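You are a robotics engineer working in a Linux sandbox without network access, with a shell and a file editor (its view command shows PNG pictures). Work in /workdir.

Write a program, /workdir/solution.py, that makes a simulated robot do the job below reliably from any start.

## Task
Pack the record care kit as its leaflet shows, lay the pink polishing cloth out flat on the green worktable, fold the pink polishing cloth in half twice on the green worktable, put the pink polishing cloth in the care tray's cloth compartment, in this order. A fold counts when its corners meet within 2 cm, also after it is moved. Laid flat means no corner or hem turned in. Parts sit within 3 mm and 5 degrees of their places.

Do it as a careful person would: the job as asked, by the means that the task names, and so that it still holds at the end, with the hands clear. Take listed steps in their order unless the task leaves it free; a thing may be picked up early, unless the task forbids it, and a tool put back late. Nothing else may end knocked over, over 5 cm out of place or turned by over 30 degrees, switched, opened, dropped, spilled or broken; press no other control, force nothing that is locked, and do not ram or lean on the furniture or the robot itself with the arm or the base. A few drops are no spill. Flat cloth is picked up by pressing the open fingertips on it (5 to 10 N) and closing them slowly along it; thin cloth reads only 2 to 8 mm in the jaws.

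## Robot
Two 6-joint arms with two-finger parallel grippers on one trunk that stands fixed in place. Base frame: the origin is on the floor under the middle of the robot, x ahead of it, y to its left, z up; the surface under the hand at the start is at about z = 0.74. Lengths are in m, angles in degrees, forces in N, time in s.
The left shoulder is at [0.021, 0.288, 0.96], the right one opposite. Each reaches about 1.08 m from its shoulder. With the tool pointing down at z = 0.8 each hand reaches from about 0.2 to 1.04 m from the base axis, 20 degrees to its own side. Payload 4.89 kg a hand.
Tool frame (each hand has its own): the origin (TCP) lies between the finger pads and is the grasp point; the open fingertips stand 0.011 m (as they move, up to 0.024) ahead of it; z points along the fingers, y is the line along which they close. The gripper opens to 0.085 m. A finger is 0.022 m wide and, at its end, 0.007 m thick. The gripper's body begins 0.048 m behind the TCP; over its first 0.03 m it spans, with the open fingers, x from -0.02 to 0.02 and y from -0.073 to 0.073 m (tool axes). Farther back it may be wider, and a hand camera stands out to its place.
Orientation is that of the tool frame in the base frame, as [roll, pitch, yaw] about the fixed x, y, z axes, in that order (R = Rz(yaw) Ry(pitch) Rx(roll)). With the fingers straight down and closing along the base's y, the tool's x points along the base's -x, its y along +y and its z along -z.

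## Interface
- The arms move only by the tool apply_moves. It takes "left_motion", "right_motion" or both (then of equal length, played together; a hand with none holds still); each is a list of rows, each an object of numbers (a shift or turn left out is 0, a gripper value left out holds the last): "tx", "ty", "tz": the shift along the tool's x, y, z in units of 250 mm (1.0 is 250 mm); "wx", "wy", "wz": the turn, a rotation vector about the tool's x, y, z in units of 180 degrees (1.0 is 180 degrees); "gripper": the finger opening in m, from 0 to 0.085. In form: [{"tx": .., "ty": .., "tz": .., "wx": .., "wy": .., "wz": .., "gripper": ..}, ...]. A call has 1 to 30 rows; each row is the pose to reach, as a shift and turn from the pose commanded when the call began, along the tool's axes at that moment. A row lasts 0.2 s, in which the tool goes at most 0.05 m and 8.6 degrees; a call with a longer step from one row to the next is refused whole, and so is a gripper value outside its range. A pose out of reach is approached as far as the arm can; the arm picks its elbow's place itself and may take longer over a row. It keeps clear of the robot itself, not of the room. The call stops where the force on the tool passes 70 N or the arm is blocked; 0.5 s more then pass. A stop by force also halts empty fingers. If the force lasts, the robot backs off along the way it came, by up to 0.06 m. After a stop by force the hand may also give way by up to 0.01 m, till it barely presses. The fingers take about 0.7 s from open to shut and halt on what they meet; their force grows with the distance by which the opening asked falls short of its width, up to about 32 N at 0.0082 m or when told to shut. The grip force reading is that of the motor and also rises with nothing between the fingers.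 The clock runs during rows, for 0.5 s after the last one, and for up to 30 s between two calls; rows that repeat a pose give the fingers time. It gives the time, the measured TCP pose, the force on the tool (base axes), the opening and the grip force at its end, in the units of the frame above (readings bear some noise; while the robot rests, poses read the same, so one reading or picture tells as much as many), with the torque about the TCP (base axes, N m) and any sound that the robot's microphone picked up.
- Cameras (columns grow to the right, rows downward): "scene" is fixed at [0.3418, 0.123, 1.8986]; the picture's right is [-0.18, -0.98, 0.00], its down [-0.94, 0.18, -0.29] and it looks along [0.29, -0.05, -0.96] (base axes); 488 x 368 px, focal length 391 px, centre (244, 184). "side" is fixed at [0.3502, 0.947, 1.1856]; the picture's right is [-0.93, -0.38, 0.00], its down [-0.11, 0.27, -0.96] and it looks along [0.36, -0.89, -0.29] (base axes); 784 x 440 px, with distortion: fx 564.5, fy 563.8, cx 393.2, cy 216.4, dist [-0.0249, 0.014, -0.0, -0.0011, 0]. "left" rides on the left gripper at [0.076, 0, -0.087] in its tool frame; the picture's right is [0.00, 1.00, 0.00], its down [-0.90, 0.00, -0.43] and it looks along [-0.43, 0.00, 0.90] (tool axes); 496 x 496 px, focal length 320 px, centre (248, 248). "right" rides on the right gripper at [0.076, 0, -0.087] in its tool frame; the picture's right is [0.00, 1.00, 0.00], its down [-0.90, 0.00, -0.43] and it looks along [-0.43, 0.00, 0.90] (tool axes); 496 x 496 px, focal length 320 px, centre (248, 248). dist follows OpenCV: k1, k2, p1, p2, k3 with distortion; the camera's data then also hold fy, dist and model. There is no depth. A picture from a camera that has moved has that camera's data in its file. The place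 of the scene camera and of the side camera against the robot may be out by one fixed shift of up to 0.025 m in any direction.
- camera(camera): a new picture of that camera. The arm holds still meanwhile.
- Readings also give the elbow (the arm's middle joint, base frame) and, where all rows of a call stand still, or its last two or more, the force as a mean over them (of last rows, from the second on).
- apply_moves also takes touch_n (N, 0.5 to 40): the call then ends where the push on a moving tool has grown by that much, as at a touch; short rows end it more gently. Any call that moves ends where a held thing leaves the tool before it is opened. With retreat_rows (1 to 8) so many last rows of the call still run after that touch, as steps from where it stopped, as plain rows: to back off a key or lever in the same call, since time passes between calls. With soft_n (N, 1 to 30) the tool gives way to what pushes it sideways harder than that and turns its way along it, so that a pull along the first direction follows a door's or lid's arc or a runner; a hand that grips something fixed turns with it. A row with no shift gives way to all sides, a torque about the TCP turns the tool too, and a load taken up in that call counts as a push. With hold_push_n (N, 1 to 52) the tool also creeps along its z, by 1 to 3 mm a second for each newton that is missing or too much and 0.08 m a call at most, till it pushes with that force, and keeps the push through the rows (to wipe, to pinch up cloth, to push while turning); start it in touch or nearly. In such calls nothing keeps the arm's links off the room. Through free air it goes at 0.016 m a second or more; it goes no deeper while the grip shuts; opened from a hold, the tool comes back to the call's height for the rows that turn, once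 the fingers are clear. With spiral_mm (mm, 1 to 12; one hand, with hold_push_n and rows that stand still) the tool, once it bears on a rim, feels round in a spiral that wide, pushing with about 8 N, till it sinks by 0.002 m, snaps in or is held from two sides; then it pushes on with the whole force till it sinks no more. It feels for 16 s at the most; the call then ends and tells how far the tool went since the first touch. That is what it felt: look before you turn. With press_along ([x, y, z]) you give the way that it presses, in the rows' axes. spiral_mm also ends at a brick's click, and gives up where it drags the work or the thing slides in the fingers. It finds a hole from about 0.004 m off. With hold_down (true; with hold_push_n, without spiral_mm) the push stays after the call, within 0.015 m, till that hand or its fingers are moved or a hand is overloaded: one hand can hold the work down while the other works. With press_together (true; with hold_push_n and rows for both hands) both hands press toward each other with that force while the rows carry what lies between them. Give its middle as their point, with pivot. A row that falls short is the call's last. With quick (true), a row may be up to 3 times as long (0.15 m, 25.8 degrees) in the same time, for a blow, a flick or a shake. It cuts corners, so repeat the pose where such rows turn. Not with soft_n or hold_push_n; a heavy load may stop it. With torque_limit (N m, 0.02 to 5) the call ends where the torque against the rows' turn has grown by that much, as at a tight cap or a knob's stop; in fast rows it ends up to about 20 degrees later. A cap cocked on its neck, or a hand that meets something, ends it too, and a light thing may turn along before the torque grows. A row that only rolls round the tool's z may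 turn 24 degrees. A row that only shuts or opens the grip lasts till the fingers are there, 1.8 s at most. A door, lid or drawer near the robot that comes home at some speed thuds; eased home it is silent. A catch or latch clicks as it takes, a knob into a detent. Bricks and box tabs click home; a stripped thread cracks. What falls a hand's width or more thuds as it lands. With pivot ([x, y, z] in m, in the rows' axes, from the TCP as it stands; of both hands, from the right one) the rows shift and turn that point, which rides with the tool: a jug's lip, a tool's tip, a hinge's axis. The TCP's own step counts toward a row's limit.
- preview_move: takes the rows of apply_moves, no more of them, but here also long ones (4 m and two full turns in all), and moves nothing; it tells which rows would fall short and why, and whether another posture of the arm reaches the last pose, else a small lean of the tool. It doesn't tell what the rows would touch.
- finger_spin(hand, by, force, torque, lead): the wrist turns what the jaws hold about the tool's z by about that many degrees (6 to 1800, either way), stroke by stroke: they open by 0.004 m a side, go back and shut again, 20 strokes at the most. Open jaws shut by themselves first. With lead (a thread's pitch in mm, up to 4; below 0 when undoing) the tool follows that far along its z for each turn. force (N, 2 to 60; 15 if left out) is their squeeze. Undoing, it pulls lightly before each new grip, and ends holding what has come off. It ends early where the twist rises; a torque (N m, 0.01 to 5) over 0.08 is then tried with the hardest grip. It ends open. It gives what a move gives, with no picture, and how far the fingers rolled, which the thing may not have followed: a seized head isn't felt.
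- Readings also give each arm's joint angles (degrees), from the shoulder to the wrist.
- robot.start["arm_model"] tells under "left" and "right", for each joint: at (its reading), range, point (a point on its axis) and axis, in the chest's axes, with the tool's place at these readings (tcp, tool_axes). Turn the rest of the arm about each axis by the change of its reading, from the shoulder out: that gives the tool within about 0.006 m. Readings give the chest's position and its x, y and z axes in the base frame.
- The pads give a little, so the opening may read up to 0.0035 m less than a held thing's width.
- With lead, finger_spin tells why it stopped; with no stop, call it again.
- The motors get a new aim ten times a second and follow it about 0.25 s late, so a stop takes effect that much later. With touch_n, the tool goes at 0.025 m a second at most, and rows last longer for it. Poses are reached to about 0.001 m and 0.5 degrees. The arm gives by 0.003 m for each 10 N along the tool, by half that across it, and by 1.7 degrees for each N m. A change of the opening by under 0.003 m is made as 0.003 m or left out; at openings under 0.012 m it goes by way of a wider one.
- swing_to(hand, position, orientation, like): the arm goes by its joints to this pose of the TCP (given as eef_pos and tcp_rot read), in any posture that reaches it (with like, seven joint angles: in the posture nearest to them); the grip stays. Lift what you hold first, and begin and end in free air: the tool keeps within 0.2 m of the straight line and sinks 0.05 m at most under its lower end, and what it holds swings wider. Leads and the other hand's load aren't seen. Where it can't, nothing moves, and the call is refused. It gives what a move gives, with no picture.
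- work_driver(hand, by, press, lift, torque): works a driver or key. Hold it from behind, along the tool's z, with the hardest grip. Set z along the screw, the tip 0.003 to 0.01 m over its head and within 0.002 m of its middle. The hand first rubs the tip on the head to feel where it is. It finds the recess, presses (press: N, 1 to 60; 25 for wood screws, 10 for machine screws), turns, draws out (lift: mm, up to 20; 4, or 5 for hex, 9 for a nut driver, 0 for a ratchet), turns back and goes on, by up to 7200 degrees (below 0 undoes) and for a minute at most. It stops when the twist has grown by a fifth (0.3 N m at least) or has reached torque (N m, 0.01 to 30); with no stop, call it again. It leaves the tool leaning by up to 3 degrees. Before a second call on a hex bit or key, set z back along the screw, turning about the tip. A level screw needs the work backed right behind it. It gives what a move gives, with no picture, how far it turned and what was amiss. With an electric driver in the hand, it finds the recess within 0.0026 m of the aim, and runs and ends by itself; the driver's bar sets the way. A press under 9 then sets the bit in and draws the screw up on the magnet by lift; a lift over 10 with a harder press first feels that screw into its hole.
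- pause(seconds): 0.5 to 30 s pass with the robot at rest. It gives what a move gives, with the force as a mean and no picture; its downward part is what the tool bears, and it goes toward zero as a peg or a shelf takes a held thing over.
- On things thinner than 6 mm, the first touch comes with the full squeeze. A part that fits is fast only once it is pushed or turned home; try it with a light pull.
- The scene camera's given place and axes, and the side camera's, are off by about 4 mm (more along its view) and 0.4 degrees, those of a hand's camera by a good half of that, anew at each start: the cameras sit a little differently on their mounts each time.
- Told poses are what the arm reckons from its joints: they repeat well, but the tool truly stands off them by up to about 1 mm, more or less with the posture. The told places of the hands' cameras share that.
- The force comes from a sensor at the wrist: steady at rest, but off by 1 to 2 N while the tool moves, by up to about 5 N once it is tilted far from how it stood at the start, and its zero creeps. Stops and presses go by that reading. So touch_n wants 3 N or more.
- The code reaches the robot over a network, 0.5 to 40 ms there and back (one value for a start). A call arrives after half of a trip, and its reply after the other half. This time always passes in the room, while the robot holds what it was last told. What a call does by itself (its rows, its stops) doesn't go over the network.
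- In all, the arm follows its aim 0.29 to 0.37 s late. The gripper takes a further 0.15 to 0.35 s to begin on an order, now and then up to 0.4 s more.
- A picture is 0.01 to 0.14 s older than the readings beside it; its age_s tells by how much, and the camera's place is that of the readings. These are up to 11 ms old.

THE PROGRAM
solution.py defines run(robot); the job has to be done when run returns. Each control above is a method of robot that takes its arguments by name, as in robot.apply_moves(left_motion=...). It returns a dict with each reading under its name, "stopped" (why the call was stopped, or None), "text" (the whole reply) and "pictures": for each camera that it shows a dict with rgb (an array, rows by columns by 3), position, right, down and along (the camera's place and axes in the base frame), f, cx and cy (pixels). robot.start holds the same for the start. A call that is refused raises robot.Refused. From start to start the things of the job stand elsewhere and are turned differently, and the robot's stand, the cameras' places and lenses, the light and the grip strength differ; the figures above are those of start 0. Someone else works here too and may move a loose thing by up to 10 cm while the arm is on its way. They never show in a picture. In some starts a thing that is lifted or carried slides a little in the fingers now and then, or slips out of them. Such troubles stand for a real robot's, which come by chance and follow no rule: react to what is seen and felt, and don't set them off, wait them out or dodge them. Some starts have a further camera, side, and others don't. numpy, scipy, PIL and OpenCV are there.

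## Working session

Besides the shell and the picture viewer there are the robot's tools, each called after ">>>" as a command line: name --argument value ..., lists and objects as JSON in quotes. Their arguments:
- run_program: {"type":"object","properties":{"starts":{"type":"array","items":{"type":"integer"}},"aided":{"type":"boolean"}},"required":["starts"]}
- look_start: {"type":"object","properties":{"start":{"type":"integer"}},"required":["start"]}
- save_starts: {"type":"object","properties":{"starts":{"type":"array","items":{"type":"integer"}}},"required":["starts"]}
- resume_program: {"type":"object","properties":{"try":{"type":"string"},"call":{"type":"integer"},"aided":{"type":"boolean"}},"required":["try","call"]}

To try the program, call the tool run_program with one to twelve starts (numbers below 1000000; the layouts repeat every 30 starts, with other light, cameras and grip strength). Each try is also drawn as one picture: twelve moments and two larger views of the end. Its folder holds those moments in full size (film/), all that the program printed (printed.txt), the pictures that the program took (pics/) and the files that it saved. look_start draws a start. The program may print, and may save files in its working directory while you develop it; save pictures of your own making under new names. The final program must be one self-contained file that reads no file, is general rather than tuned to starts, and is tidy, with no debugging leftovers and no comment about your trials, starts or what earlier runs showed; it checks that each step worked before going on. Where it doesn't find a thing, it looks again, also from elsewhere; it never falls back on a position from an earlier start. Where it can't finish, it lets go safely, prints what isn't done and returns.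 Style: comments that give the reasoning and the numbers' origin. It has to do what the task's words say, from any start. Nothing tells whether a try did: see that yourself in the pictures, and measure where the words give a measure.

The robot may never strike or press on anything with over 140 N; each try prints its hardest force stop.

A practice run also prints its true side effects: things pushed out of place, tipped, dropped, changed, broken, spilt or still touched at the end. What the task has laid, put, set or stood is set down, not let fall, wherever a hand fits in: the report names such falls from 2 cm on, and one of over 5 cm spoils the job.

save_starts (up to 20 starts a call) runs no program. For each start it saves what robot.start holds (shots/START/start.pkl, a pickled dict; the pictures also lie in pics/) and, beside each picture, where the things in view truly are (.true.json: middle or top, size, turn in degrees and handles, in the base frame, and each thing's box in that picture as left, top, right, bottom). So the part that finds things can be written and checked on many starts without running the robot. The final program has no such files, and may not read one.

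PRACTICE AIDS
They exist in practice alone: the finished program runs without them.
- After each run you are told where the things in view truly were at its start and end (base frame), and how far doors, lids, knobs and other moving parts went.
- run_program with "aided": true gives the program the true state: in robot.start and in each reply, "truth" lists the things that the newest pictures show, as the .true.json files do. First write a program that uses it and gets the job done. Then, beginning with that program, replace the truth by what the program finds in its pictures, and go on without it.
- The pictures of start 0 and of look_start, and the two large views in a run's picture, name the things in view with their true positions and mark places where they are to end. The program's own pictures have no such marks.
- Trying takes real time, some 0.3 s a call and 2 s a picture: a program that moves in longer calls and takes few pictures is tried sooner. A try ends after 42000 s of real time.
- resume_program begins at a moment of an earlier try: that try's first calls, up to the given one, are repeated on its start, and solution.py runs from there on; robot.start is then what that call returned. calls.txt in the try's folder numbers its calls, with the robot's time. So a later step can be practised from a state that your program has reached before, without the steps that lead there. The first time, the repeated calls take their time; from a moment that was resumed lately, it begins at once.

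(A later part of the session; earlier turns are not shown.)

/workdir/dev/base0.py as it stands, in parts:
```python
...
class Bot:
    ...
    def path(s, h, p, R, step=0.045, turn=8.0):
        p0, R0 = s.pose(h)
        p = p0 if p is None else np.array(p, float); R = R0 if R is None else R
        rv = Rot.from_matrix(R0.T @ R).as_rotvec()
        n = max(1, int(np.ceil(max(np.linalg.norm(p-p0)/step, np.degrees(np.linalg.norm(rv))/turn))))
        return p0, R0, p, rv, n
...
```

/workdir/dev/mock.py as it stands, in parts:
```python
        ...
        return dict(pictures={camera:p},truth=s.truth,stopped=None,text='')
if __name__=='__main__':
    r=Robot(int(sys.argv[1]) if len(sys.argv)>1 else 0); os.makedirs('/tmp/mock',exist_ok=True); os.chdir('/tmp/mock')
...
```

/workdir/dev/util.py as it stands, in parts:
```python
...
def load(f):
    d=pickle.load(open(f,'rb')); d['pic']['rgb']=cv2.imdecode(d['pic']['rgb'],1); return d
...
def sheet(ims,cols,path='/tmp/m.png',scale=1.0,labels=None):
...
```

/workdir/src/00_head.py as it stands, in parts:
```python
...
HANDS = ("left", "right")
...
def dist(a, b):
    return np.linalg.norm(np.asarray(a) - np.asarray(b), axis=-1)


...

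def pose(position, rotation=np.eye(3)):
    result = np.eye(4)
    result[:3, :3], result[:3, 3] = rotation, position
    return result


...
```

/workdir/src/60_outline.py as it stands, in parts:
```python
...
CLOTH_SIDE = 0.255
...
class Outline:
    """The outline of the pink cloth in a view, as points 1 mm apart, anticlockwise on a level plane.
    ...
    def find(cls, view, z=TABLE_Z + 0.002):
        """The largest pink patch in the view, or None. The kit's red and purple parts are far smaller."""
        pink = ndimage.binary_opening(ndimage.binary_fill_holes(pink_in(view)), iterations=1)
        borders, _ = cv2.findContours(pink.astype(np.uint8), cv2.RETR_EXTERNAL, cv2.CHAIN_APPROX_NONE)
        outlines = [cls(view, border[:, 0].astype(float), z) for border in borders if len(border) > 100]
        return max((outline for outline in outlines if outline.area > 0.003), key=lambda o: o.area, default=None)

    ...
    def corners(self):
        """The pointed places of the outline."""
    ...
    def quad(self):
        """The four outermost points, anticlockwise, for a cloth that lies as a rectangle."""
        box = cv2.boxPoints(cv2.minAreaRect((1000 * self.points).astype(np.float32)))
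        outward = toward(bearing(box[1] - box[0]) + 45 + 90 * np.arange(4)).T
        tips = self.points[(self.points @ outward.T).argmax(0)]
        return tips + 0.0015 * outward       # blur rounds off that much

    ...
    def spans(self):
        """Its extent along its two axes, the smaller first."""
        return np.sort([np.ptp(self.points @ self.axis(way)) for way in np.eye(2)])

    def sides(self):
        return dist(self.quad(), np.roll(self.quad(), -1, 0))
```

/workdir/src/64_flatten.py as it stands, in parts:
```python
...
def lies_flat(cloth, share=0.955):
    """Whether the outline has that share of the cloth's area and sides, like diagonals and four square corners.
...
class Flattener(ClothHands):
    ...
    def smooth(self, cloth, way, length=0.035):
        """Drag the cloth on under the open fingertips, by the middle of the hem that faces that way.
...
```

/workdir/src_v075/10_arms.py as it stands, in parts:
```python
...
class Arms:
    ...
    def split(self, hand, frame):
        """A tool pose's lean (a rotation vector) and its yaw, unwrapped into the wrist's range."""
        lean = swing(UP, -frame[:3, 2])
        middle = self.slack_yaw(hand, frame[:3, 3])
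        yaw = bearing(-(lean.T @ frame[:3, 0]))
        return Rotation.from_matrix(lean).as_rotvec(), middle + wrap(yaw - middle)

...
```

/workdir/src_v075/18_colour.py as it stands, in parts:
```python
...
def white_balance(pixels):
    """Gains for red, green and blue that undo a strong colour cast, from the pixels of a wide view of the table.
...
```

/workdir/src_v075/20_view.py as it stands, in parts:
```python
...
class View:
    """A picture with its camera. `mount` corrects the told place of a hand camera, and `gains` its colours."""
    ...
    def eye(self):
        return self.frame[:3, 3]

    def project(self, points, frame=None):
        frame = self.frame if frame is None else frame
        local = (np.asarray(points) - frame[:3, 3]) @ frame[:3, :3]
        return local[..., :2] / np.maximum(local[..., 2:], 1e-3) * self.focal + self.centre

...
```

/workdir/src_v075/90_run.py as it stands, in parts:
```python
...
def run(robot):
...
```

```bash
cd /workdir/dev && cat > cv.py <<'EOF'
"""cv.py cols RUN [first last] : top views of the cloth in a clean run, with measures"""
import sys, os, json; from lib import *
from PIL import Image
def pics(run):
    out = []
    for f in sorted(glob.glob(f'/workdir/runs/{run}/pics/*.json')):
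        n, cam = os.path.basename(f)[:-5].split('_'); 
        if cam in HANDS and int(n): out.append((int(n), cam, f))
    return sorted(out)
def view(f, gains=None):
    p = json.load(open(f)); p['rgb'] = np.array(Image.open(f[:-5] + '.png').convert('RGB'))
    return View(p, opening=0.085) if gains is None else View(p, np.eye(4), 0.085, gains)
def cloths(run, first=0, last=9999):
    G = {}
    for n, cam, f in pics(run):
        if cam not in G: V = view(f); G[cam] = white_balance(V.smooth[V.clear > 0])
        if 'left' not in G or not first <= n <= last: continue
        z = json.load(open(f))['position'][2]
        if z < 1.0: continue
        V = view(f, G[cam]); o = Outline.find(V)
        if o is not None: yield n, cam, V, o
def top(V, c, S, N, z0=.743):
    u = (np.arange(N) - N / 2) * S / N; P = np.dstack([c[0] - u[:, None] + 0 * u, c[1] - u[None] + 0 * u[:, None], np.full((N, N), z0)])
    px = V.project(P).astype('f4'); o = cv2.remap(V.rgb.astype('f4'), px[..., 0], px[..., 1], cv2.INTER_CUBIC)
    return (255 * np.clip((o / 255. - .12) * 1.45, 0, 1)).astype('u1')
if __name__ == '__main__':
    ims, lab = [], []; N = int(os.environ.get('N', 195)); S = float(os.environ.get('SPAN', .38))
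    for a in sys.argv[2:]:
        run, *r = a.split(':'); run = run.replace('_', '_start'); sel = None
        if r and '-' not in r[0]: sel = [int(x) for x in r[0].split(',')]; r = ['%d-%d' % (min(sel), max(sel))]
        for n, cam, V, o in cloths(run, *([int(x) for x in r[0].split('-')] if r else [])):
            if sel and n not in sel: continue
            q = o.quad(); sq = [c for c in o.corners() if 60 < c.angle < 110]
            print(run[-4:], n, cam[0], 'share %.3f' % (o.area / CLOTH_SIDE ** 2), 'spans', (1000 * o.spans()).round(), 'sides', (1000 * o.sides()).round(), 'diag %.0f' % (1000 * np.ptp(dist(q[:2], q[2:]))), 'sq', ''.join('01'[any(dist(c.tip, p) < .008 for c in sq)] for p in q), 'FLAT' * lies_flat(o), 'flat' * lies_flat(o, .935), '' if o.real.all() else 'cut')
            ims.append(top(V, o.middle, S, N)); lab.append(f'{run[-2:]} {n} {o.area / CLOTH_SIDE ** 2:.2f}')
    sheet(ims, int(sys.argv[1]), labels=lab)
EOF
time python cv.py 9 076_1029
```

```text
1029 201 l share 0.287 spans [168. 222.] sides [ 43. 183. 156. 222.] diag 51 sq 1110   cut
1029 203 l share 0.294 spans [187. 210.] sides [204. 172. 155.  83.] diag 57 sq 1110   
1029 205 l share 0.255 spans [176. 189.] sides [193. 165. 165.  51.] diag 32 sq 1110   cut
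1029 207 l share 0.289 spans [183. 205.] sides [197. 169. 154.  87.] diag 54 sq 1110   
1029 221 r share 0.741 spans [250. 271.] sides [250. 139. 251. 250.] diag 39 sq 1110   
1029 242 r share 0.948 spans [254. 258.] sides [248. 258. 241. 247.] diag 3 sq 1110   
1029 255 r share 0.998 spans [260. 260.] sides [255. 257. 254. 253.] diag 5 sq 1111 FLAT flat 
1029 271 r share 0.515 spans [134. 263.] sides [129. 262. 129. 259.] diag 3 sq 1111   
1029 301 r share 0.271 spans [135. 138.] sides [130. 132. 130. 133.] diag 2 sq 1111   
1029 318 r share 0.325 spans [155. 164.] sides [138. 152. 134. 133.] diag 4 sq 0111   
1029 320 r share 0.315 spans [150. 163.] sides [127. 162. 121. 131.] diag 5 sq 1011   
1029 322 r share 0.316 spans [153. 162.] sides [136. 149. 130. 131.] diag 6 sq 0111   
1029 336 r share 0.237 spans [129. 155.] sides [125. 134.  70. 155.] diag 9 sq 1111   
1029 355 r share 0.198 spans [122. 159.] sides [106. 122.  61. 136.] diag 18 sq 1000   
1029 369 r share 0.380 spans [180. 296.] sides [152. 169.  71. 297.] diag 61 sq 0101   
1029 388 r share 0.514 spans [153. 259.] sides [153. 239. 111. 243.] diag 3 sq 1100   
1029 408 r share 0.503 spans [239. 268.] sides [224. 129. 169. 174.] diag 112 sq 0010   
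1029 427 r share 0.597 spans [205. 245.] sides [162. 166. 181. 245.] diag 30 sq 1001   
1029 446 r share 0.948 spans [254. 262.] sides [238. 249. 242. 251.] diag 17 sq 1101   Traceback (most recent call last):
  File "/workdir/dev/cv.py", line 34, in <module>
    print(run[-4:], n, cam[0], 'share %.3f' % (o.area / CLOTH_SIDE ** 2), 'spans', (1000 * o.spans()).round(), 'sides', (1000 * o.sides()).round(), 'diag %.0f' % (1000 * np.ptp(dist(q[:2], q[2:]))), 'sq', ''.join('01'[any(dist(c.tip, p) < .008 for c in sq)] for p in q), 'FLAT' * lies_flat(o), 'flat' * lies_flat(o, .935), '' if o.real.all() else 'cut')
                                                                                                                                                                                                                                                                               ~~~~~~~^~~~~~~~~~~~~~
TypeError: can't multiply sequence by non-int of type 'numpy.bool'

real	0m1.773s
user	0m1.568s
sys	0m0.227s
```

View /tmp/m.png

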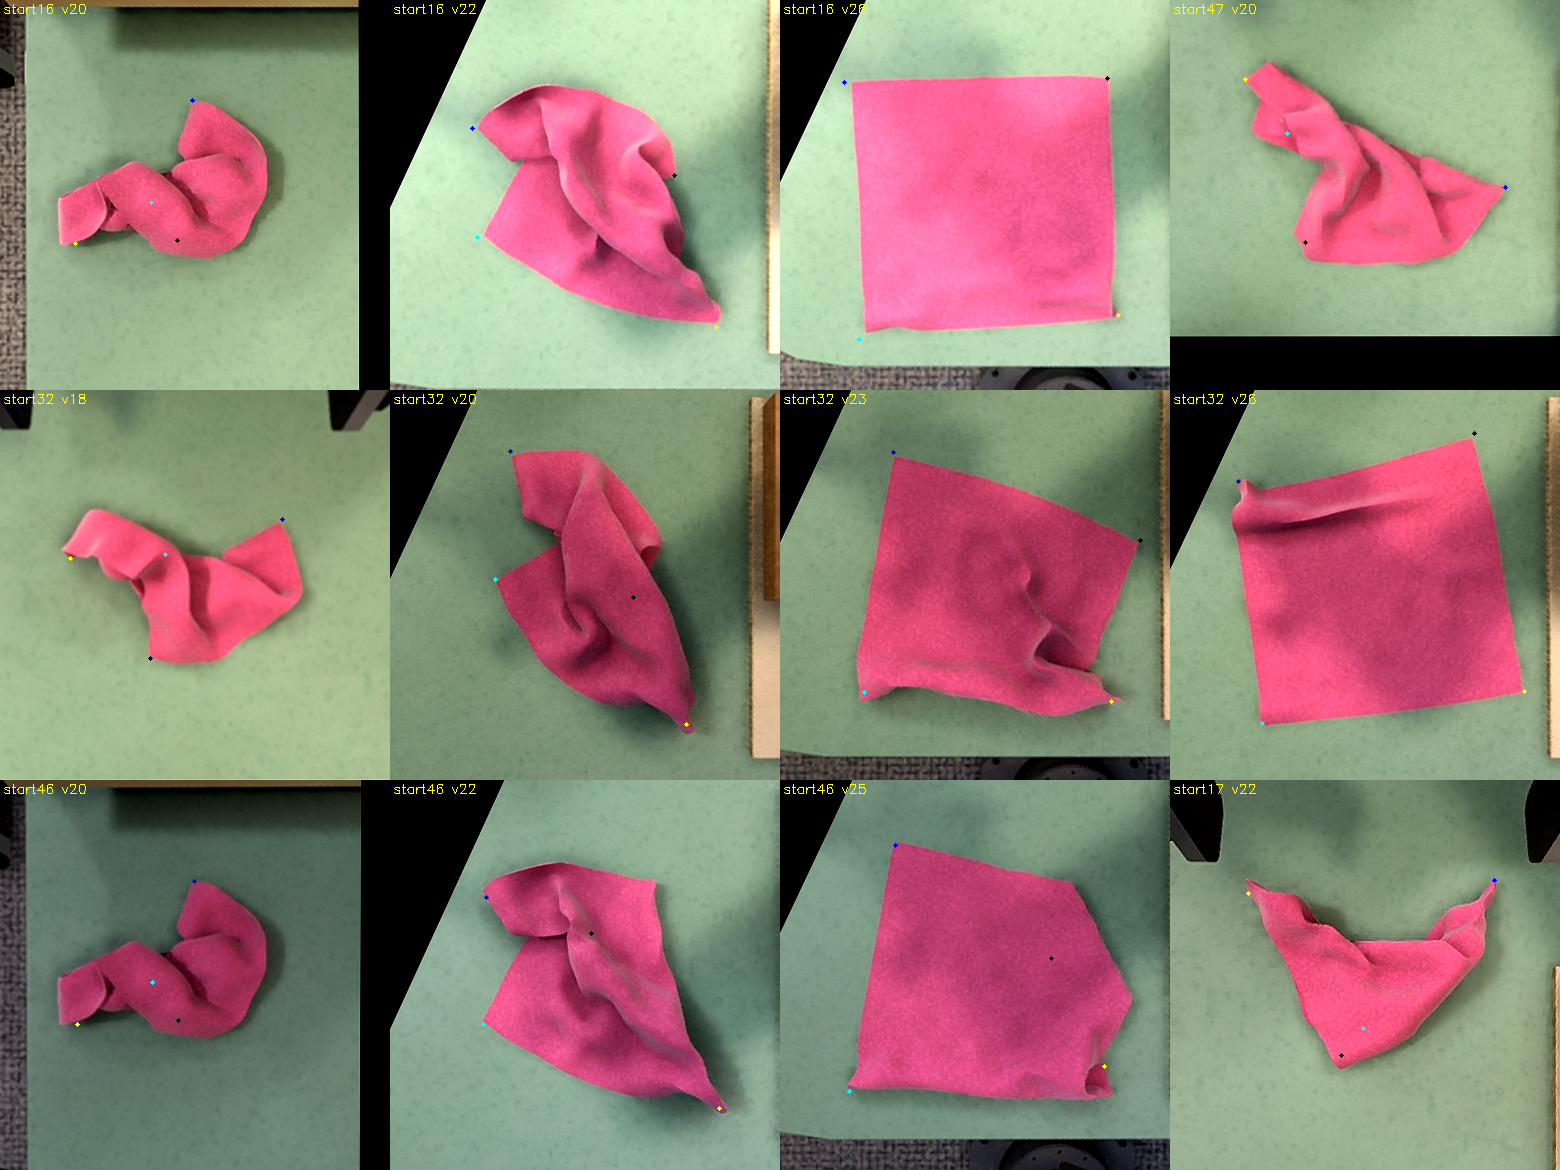

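```bash
cd /workdir/dev && sed -i "s/'FLAT' \* lies_flat(o), 'flat' \* lies_flat(o, .935)/'FLAT' * bool(lies_flat(o)), 'flat' * bool(lies_flat(o, .935))/" cv.py && python cv.py 9 076_1029:250-999
```

```text
1029 255 r share 0.998 spans [260. 260.] sides [255. 257. 254. 253.] diag 5 sq 1111 FLAT flat 
1029 271 r share 0.515 spans [134. 263.] sides [129. 262. 129. 259.] diag 3 sq 1111   
1029 301 r share 0.271 spans [135. 138.] sides [130. 132. 130. 133.] diag 2 sq 1111   
1029 318 r share 0.325 spans [155. 164.] sides [138. 152. 134. 133.] diag 4 sq 0111   
1029 320 r share 0.315 spans [150. 163.] sides [127. 162. 121. 131.] diag 5 sq 1011   
1029 322 r share 0.316 spans [153. 162.] sides [136. 149. 130. 131.] diag 6 sq 0111   
1029 336 r share 0.237 spans [129. 155.] sides [125. 134.  70. 155.] diag 9 sq 1111   
1029 355 r share 0.198 spans [122. 159.] sides [106. 122.  61. 136.] diag 18 sq 1000   
1029 369 r share 0.380 spans [180. 296.] sides [152. 169.  71. 297.] diag 61 sq 0101   
1029 388 r share 0.514 spans [153. 259.] sides [153. 239. 111. 243.] diag 3 sq 1100   
1029 408 r share 0.503 spans [239. 268.] sides [224. 129. 169. 174.] diag 112 sq 0010   
1029 427 r share 0.597 spans [205. 245.] sides [162. 166. 181. 245.] diag 30 sq 1001   
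1029 446 r share 0.948 spans [254. 262.] sides [238. 249. 242. 251.] diag 17 sq 1101   
1029 458 r share 0.974 spans [255. 262.] sides [249. 252. 237. 253.] diag 13 sq 1111  flat 
1029 471 r share 0.975 spans [257. 257.] sides [237. 252. 239. 252.] diag 0 sq 1001   cut
1029 473 r share 0.977 spans [258. 262.] sides [251. 253. 240. 249.] diag 12 sq 1101   
1029 485 r share 0.979 spans [256. 263.] sides [251. 254. 236. 251.] diag 13 sq 1101   
1029 504 r share 0.954 spans [255. 258.] sides [245. 240. 250. 240.] diag 9 sq 1011   
1029 517 r share 0.982 spans [255. 260.] sides [248. 249. 239. 253.] diag 9 sq 1101   
1029 529 r share 0.980 spans [255. 260.] sides [238. 249. 242. 252.] diag 2 sq 1001   cut
1029 531 r share 0.978 spans [258. 259.] sides [249. 249. 241. 251.] diag 10 sq 1101   
1029 544 r share 0.985 spans [256. 259.] sides [250. 248. 239. 253.] diag 9 sq 1101   
1029 564 r share 0.930 spans [254. 255.] sides [240. 244. 251. 241.] diag 12 sq 1011   
1029 576 r share 0.981 spans [254. 261.] sides [250. 252. 240. 254.] diag 10 sq 1101   
1029 589 r share 0.981 spans [256. 258.] sides [241. 250. 244. 252.] diag 2 sq 1001   cut
1029 591 r share 0.981 spans [257. 260.] sides [250. 250. 242. 253.] diag 10 sq 1101   
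1029 603 r share 0.985 spans [256. 261.] sides [251. 253. 238. 253.] diag 10 sq 1101   
1029 623 r share 0.933 spans [254. 255.] sides [244. 242. 243. 244.] diag 14 sq 1101   
1029 636 r share 0.985 spans [255. 261.] sides [251. 250. 241. 251.] diag 11 sq 1101   
1029 648 r share 0.983 spans [256. 258.] sides [242. 251. 242. 250.] diag 1 sq 1001   cut
1029 650 r share 0.984 spans [258. 259.] sides [251. 251. 242. 250.] diag 10 sq 1101   
1029 662 r share 0.987 spans [255. 260.] sides [252. 251. 242. 250.] diag 13 sq 1101   
1029 682 r share 0.971 spans [257. 263.] sides [235. 250. 243. 255.] diag 13 sq 1101   
1029 694 r share 0.982 spans [256. 263.] sides [239. 252. 241. 255.] diag 13 sq 1101   
1029 706 r share 0.982 spans [256. 260.] sides [230. 253. 242. 251.] diag 3 sq 1001   cut
1029 708 r share 0.983 spans [260. 262.] sides [242. 251. 242. 252.] diag 14 sq 1101   
1029 721 r share 0.988 spans [258. 264.] sides [242. 252. 239. 256.] diag 13 sq 1001   cut
1029 723 r share 0.985 spans [257. 264.] sides [241. 253. 239. 254.] diag 13 sq 1101   
1029 741 r share 0.917 spans [254. 260.] sides [238. 244. 252. 233.] diag 20 sq 1011   
1029 754 r share 0.984 spans [256. 263.] sides [251. 241. 255. 246.] diag 12 sq 1011   
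1029 766 r share 0.985 spans [258. 259.] sides [250. 242. 255. 245.] diag 6 sq 0011   cut
1029 768 r share 0.983 spans [258. 261.] sides [249. 244. 254. 247.] diag 10 sq 1011   
1029 780 r share 0.987 spans [256. 262.] sides [252. 240. 255. 247.] diag 11 sq 1011   
1029 799 r share 0.942 spans [255. 257.] sides [244. 243. 250. 237.] diag 13 sq 1011   
```

View /tmp/m.png

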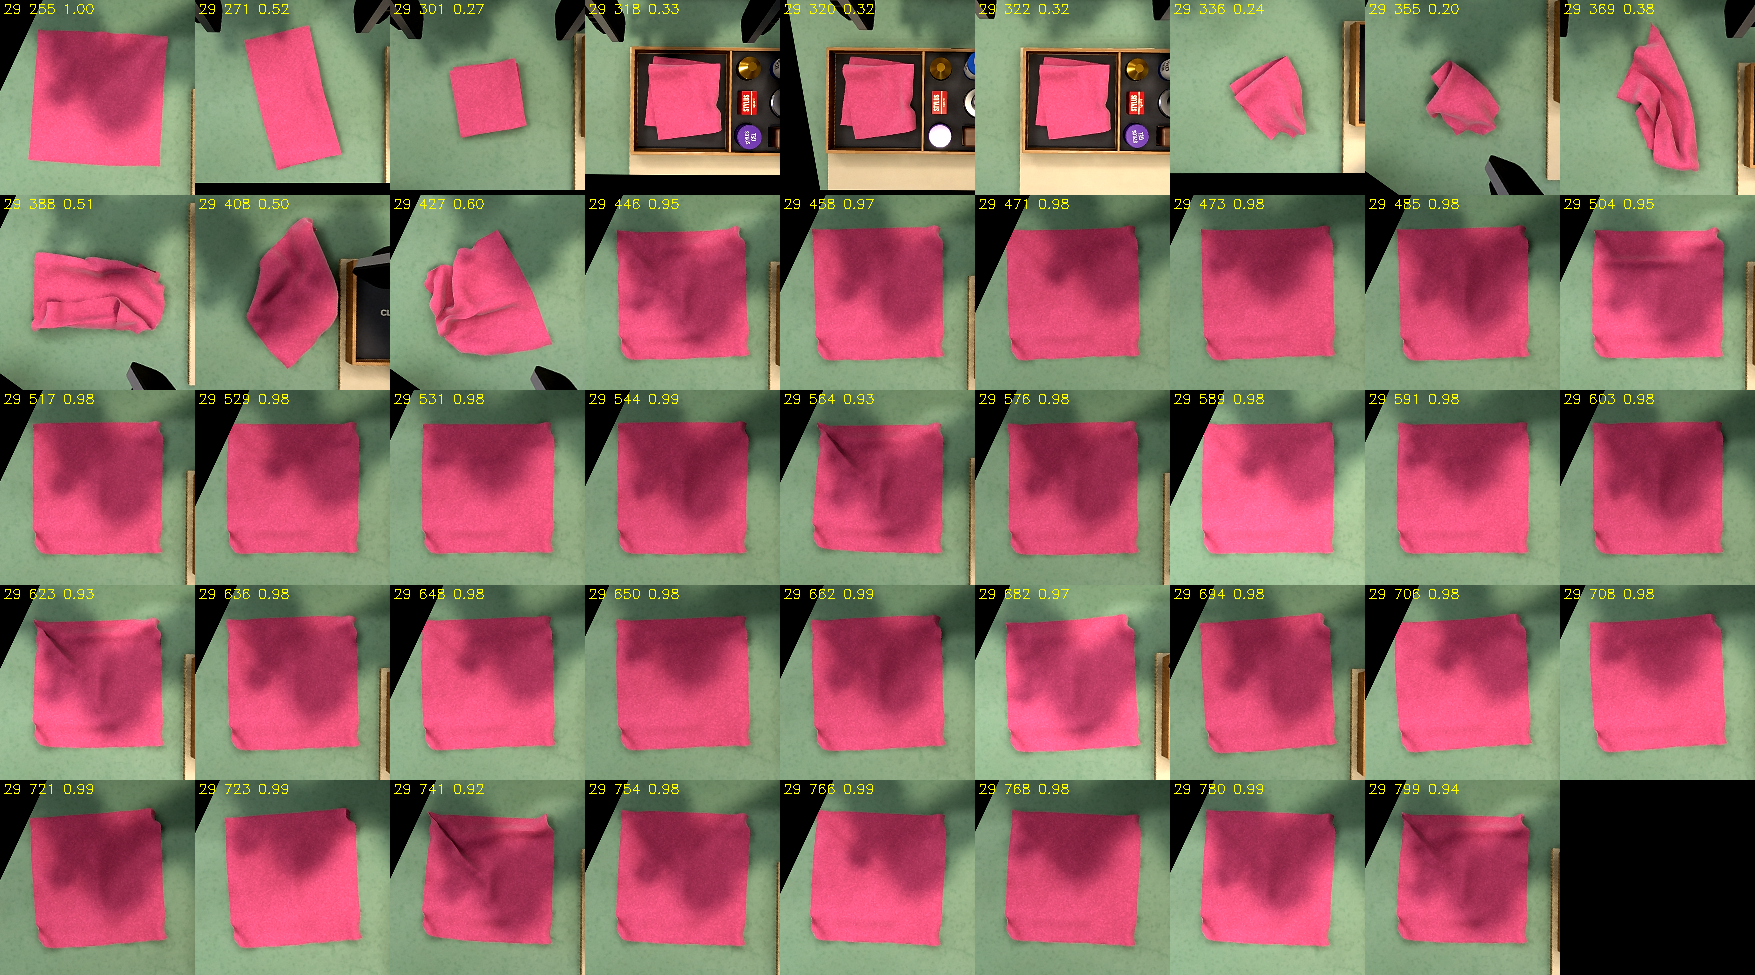

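```bash
cd /workdir/dev && python cv.py 9 076_1033:215-999 | cut -c1-120; cp /tmp/m.png /tmp/a.png; python cv.py 9 076_1028:215-999 | cut -c1-120; cp /tmp/m.png /tmp/b.png
```

```text
1033 216 l share 0.187 spans [155. 174.] sides [143.  39. 180. 131.] diag 14 sq 0010   cut
1033 218 l share 0.316 spans [198. 210.] sides [200. 171. 159.  88.] diag 53 sq 1110   
1033 231 r share 0.946 spans [257. 259.] sides [245. 252. 247. 249.] diag 12 sq 1111  flat 
1033 242 r share 0.974 spans [261. 265.] sides [246. 253. 254. 254.] diag 16 sq 1111  flat 
1033 256 r share 0.978 spans [262. 262.] sides [248. 250. 257. 253.] diag 14 sq 1111  flat 
1033 258 r share 0.976 spans [262. 262.] sides [247. 250. 256. 253.] diag 14 sq 1111  flat 
1033 268 r share 0.977 spans [263. 263.] sides [246. 251. 257. 253.] diag 15 sq 1111  flat 
1033 288 r share 0.953 spans [258. 265.] sides [249. 249. 240. 250.] diag 20 sq 1111   
1033 299 r share 0.983 spans [260. 263.] sides [254. 251. 251. 249.] diag 14 sq 1111  flat 
1033 310 r share 0.984 spans [261. 263.] sides [250. 254. 253. 251.] diag 13 sq 1111  flat 
1033 320 r share 0.985 spans [261. 264.] sides [253. 252. 253. 250.] diag 14 sq 1111  flat 
1033 331 r share 0.985 spans [261. 263.] sides [251. 253. 251. 251.] diag 14 sq 0111   cut
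1033 333 r share 0.984 spans [261. 263.] sides [253. 253. 250. 250.] diag 14 sq 1111  flat 
1033 352 r share 0.944 spans [258. 261.] sides [250. 245. 240. 252.] diag 18 sq 1011   
1033 364 r share 0.989 spans [261. 263.] sides [253. 254. 251. 250.] diag 14 sq 1111  flat 
1033 379 r share 0.510 spans [132. 260.] sides [127. 260. 128. 259.] diag 1 sq 1111   
1033 409 r share 0.268 spans [132. 139.] sides [120. 138. 128. 132.] diag 2 sq 1111   
1033 425 r share 0.326 spans [151. 158.] sides [134. 156. 128. 134.] diag 1 sq 1101   
1033 427 r share 0.317 spans [150. 157.] sides [135. 149. 127. 130.] diag 6 sq 1101   
1033 429 r share 0.319 spans [149. 157.] sides [131. 155. 128. 130.] diag 2 sq 1111   
1033 443 r share 0.242 spans [129. 189.] sides [101. 152.  73. 146.] diag 32 sq 1001   
1033 462 r share 0.227 spans [167. 225.] sides [ 78. 162. 100. 193.] diag 72 sq 0100   cut
1033 464 r share 0.222 spans [164. 226.] sides [ 78. 164.  96. 192.] diag 70 sq 0110   
1033 479 r share 0.433 spans [182. 262.] sides [106. 258. 134. 195.] diag 60 sq 1100   
1033 499 r share 0.499 spans [175. 271.] sides [ 96. 267. 131. 250.] diag 22 sq 1110   
1033 520 r share 0.497 spans [160. 265.] sides [255. 105. 260. 143.] diag 15 sq 1110   
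1033 539 r share 0.910 spans [259. 263.] sides [242. 224. 228. 239.] diag 36 sq 1101   
1033 551 r share 0.953 spans [261. 267.] sides [255. 227. 233. 241.] diag 34 sq 1101   
1033 564 r share 0.961 spans [264. 267.] sides [253. 227. 230. 242.] diag 37 sq 0101   cut
1033 566 r share 0.959 spans [262. 266.] sides [253. 234. 223. 246.] diag 35 sq 1101   
1033 578 r share 0.962 spans [262. 267.] sides [255. 225. 234. 246.] diag 34 sq 1101   
1033 597 r share 0.885 spans [258. 274.] sides [239. 207. 253. 245.] diag 45 sq 1100   
1033 609 r share 0.961 spans [266. 270.] sides [252. 226. 236. 253.] diag 38 sq 1101   
1033 622 r share 0.965 spans [265. 270.] sides [252. 227. 233. 250.] diag 40 sq 0101   cut
1033 624 r share 0.964 spans [265. 265.] sides [254. 229. 231. 254.] diag 34 sq 1101   
1033 636 r share 0.968 spans [266. 269.] sides [256. 227. 235. 255.] diag 35 sq 1101   
1033 655 r share 0.906 spans [268. 269.] sides [240. 225. 233. 248.] diag 48 sq 1100   
1033 668 r share 0.967 spans [270. 272.] sides [252. 228. 236. 256.] diag 40 sq 1101   
1033 682 r share 0.966 spans [269. 273.] sides [253. 227. 235. 250.] diag 43 sq 0101   cut
1033 684 r share 0.965 spans [267. 270.] sides [253. 226. 236. 255.] diag 38 sq 1101   
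1033 696 r share 0.968 spans [267. 273.] sides [255. 224. 238. 256.] diag 39 sq 1101   
1033 715 r share 0.920 spans [262. 275.] sides [240. 207. 251. 251.] diag 47 sq 1101   
1033 727 r share 0.962 spans [267. 272.] sides [254. 225. 237. 255.] diag 39 sq 1101   
1033 741 r share 0.962 spans [269. 272.] sides [253. 227. 233. 249.] diag 43 sq 0101   cut
1033 743 r share 0.961 spans [268. 268.] sides [254. 228. 232. 255.] diag 37 sq 1101   
1033 756 r share 0.967 spans [267. 271.] sides [255. 226. 236. 256.] diag 38 sq 1101   
1033 779 r share 0.941 spans [259. 278.] sides [252. 207. 255. 253.] diag 39 sq 1101   cut
1033 781 r share 0.951 spans [268. 268.] sides [252. 229. 230. 253.] diag 40 sq 1101   
1033 799 r share 0.918 spans [268. 271.] sides [248. 239. 228. 231.] diag 48 sq 1110   
1028 215 l share 0.311 spans [174. 221.] sides [173. 127. 111. 190.] diag 36 sq 1101   
1028 217 l share 0.266 spans [173. 189.] sides [172. 105. 117. 170.] diag 34 sq 0100   cut
1028 219 l share 0.324 spans [176. 225.] sides [174. 132. 106. 193.] diag 35 sq 1100   
1028 232 r share 0.827 spans [247. 255.] sides [198. 230. 251. 249.] diag 5 sq 1111   
1028 253 r share 0.941 spans [261. 264.] sides [244. 254. 256. 251.] diag 18 sq 0111   
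1028 265 r share 0.994 spans [259. 261.] sides [255. 257. 256. 255.] diag 6 sq 1111 FLAT flat 
1028 280 r share 0.515 spans [135. 263.] sides [129. 263. 128. 258.] diag 6 sq 1111   
1028 310 r share 0.269 spans [135. 139.] sides [130. 133. 129. 133.] diag 1 sq 1111   
1028 326 r share 0.325 spans [156. 162.] sides [130. 135. 156. 134.] diag 5 sq 1011   
1028 329 r share 0.319 spans [156. 161.] sides [123. 134. 155. 131.] diag 4 sq 1011   
1028 331 r share 0.315 spans [153. 161.] sides [127. 133. 151. 130.] diag 5 sq 1111   
1028 345 r share 0.249 spans [131. 153.] sides [120. 123. 103. 131.] diag 8 sq 1001   
1028 364 r share 0.286 spans [144. 226.] sides [225. 146.  56. 144.] diag 2 sq 1100   
1028 378 r share 0.357 spans [187. 248.] sides [137. 192.  84. 226.] diag 78 sq 1100   
1028 398 r share 0.409 spans [142. 245.] sides [220. 128. 227.  99.] diag 23 sq 0010   
1028 412 r share 0.434 spans [156. 257.] sides [247. 136. 244.  81.] diag 28 sq 1100   
1028 426 r share 0.420 spans [155. 249.] sides [138. 234.  87. 191.] diag 37 sq 0100   
1028 445 r share 0.483 spans [148. 268.] sides [130. 251. 117. 249.] diag 17 sq 1101   
1028 464 r share 0.940 spans [261. 263.] sides [255. 251. 239. 237.] diag 24 sq 1110   
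1028 476 r share 0.980 spans [260. 265.] sides [252. 249. 239. 258.] diag 17 sq 1101   
1028 489 r share 0.974 spans [257. 268.] sides [250. 254. 233. 252.] diag 22 sq 0101   cut
1028 491 r share 0.973 spans [255. 266.] sides [250. 252. 235. 258.] diag 17 sq 1101   
1028 503 r share 0.984 spans [260. 265.] sides [254. 250. 238. 258.] diag 16 sq 1101   
1028 522 r share 0.891 spans [243. 263.] sides [242. 248. 225. 259.] diag 9 sq 1111   
1028 531 r share 0.939 spans [261. 261.] sides [253. 233. 240. 258.] diag 21 sq 1111   
1028 544 r share 0.957 spans [257. 263.] sides [251. 247. 237. 259.] diag 15 sq 0111   cut
1028 556 r share 0.985 spans [258. 260.] sides [255. 251. 244. 258.] diag 9 sq 1111 FLAT flat 
1028 571 r share 0.510 spans [133. 263.] sides [129. 261. 125. 260.] diag 5 sq 1111   
1028 599 r share 0.263 spans [134. 136.] sides [128. 131. 126. 132.] diag 2 sq 1111   
1028 614 r share 0.316 spans [146. 160.] sides [129. 141. 144. 135.] diag 3 sq 1011   
1028 616 r share 0.310 spans [150. 159.] sides [121. 139. 138. 137.] diag 5 sq 1001   
1028 618 r share 0.307 spans [144. 158.] sides [139. 142. 131. 127.] diag 4 sq 1111   
1028 632 r share 0.222 spans [126. 153.] sides [124. 127.  70. 149.] diag 3 sq 1110   
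1028 650 r share 0.415 spans [174. 232.] sides [221. 141. 180. 100.] diag 43 sq 1010   
1028 665 r share 0.336 spans [172. 340.] sides [ 47. 314.   4. 335.] diag 22 sq 0000   
1028 684 r share 0.333 spans [159. 295.] sides [278. 102. 272.  36.] diag 44 sq 0111   
1028 698 r share 0.415 spans [149. 260.] sides [ 79. 238.  70. 251.] diag 33 sq 0101   
1028 722 r share 0.681 spans [230. 257.] sides [227. 239. 135. 232.] diag 42 sq 1100   
1028 736 r share 0.344 spans [218. 311.] sides [ 38. 308. 121. 233.] diag 79 sq 0000   cut
1028 738 r share 0.342 spans [220. 312.] sides [ 37. 304. 130. 228.] diag 84 sq 1000   
1028 758 r share 0.792 spans [235. 246.] sides [226. 204. 222. 205.] diag 6 sq 1011   
1028 770 r share 0.892 spans [252. 257.] sides [220. 212. 247. 229.] diag 17 sq 1011   
1028 783 r share 0.940 spans [257. 260.] sides [229. 230. 247. 237.] diag 10 sq 0011   
1028 795 r share 0.959 spans [262. 267.] sides [240. 248. 249. 237.] diag 28 sq 0111   
1028 807 r share 0.958 spans [263. 264.] sides [240. 252. 244. 237.] diag 29 sq 0111   
1028 826 r share 0.889 spans [244. 267.] sides [235. 255. 221. 254.] diag 21 sq 1111   
1028 836 r share 0.920 spans [262. 275.] sides [247. 246. 220. 253.] diag 40 sq 1111   
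1028 848 r share 0.966 spans [263. 263.] sides [245. 242. 251. 252.] diag 22 sq 1111   
```

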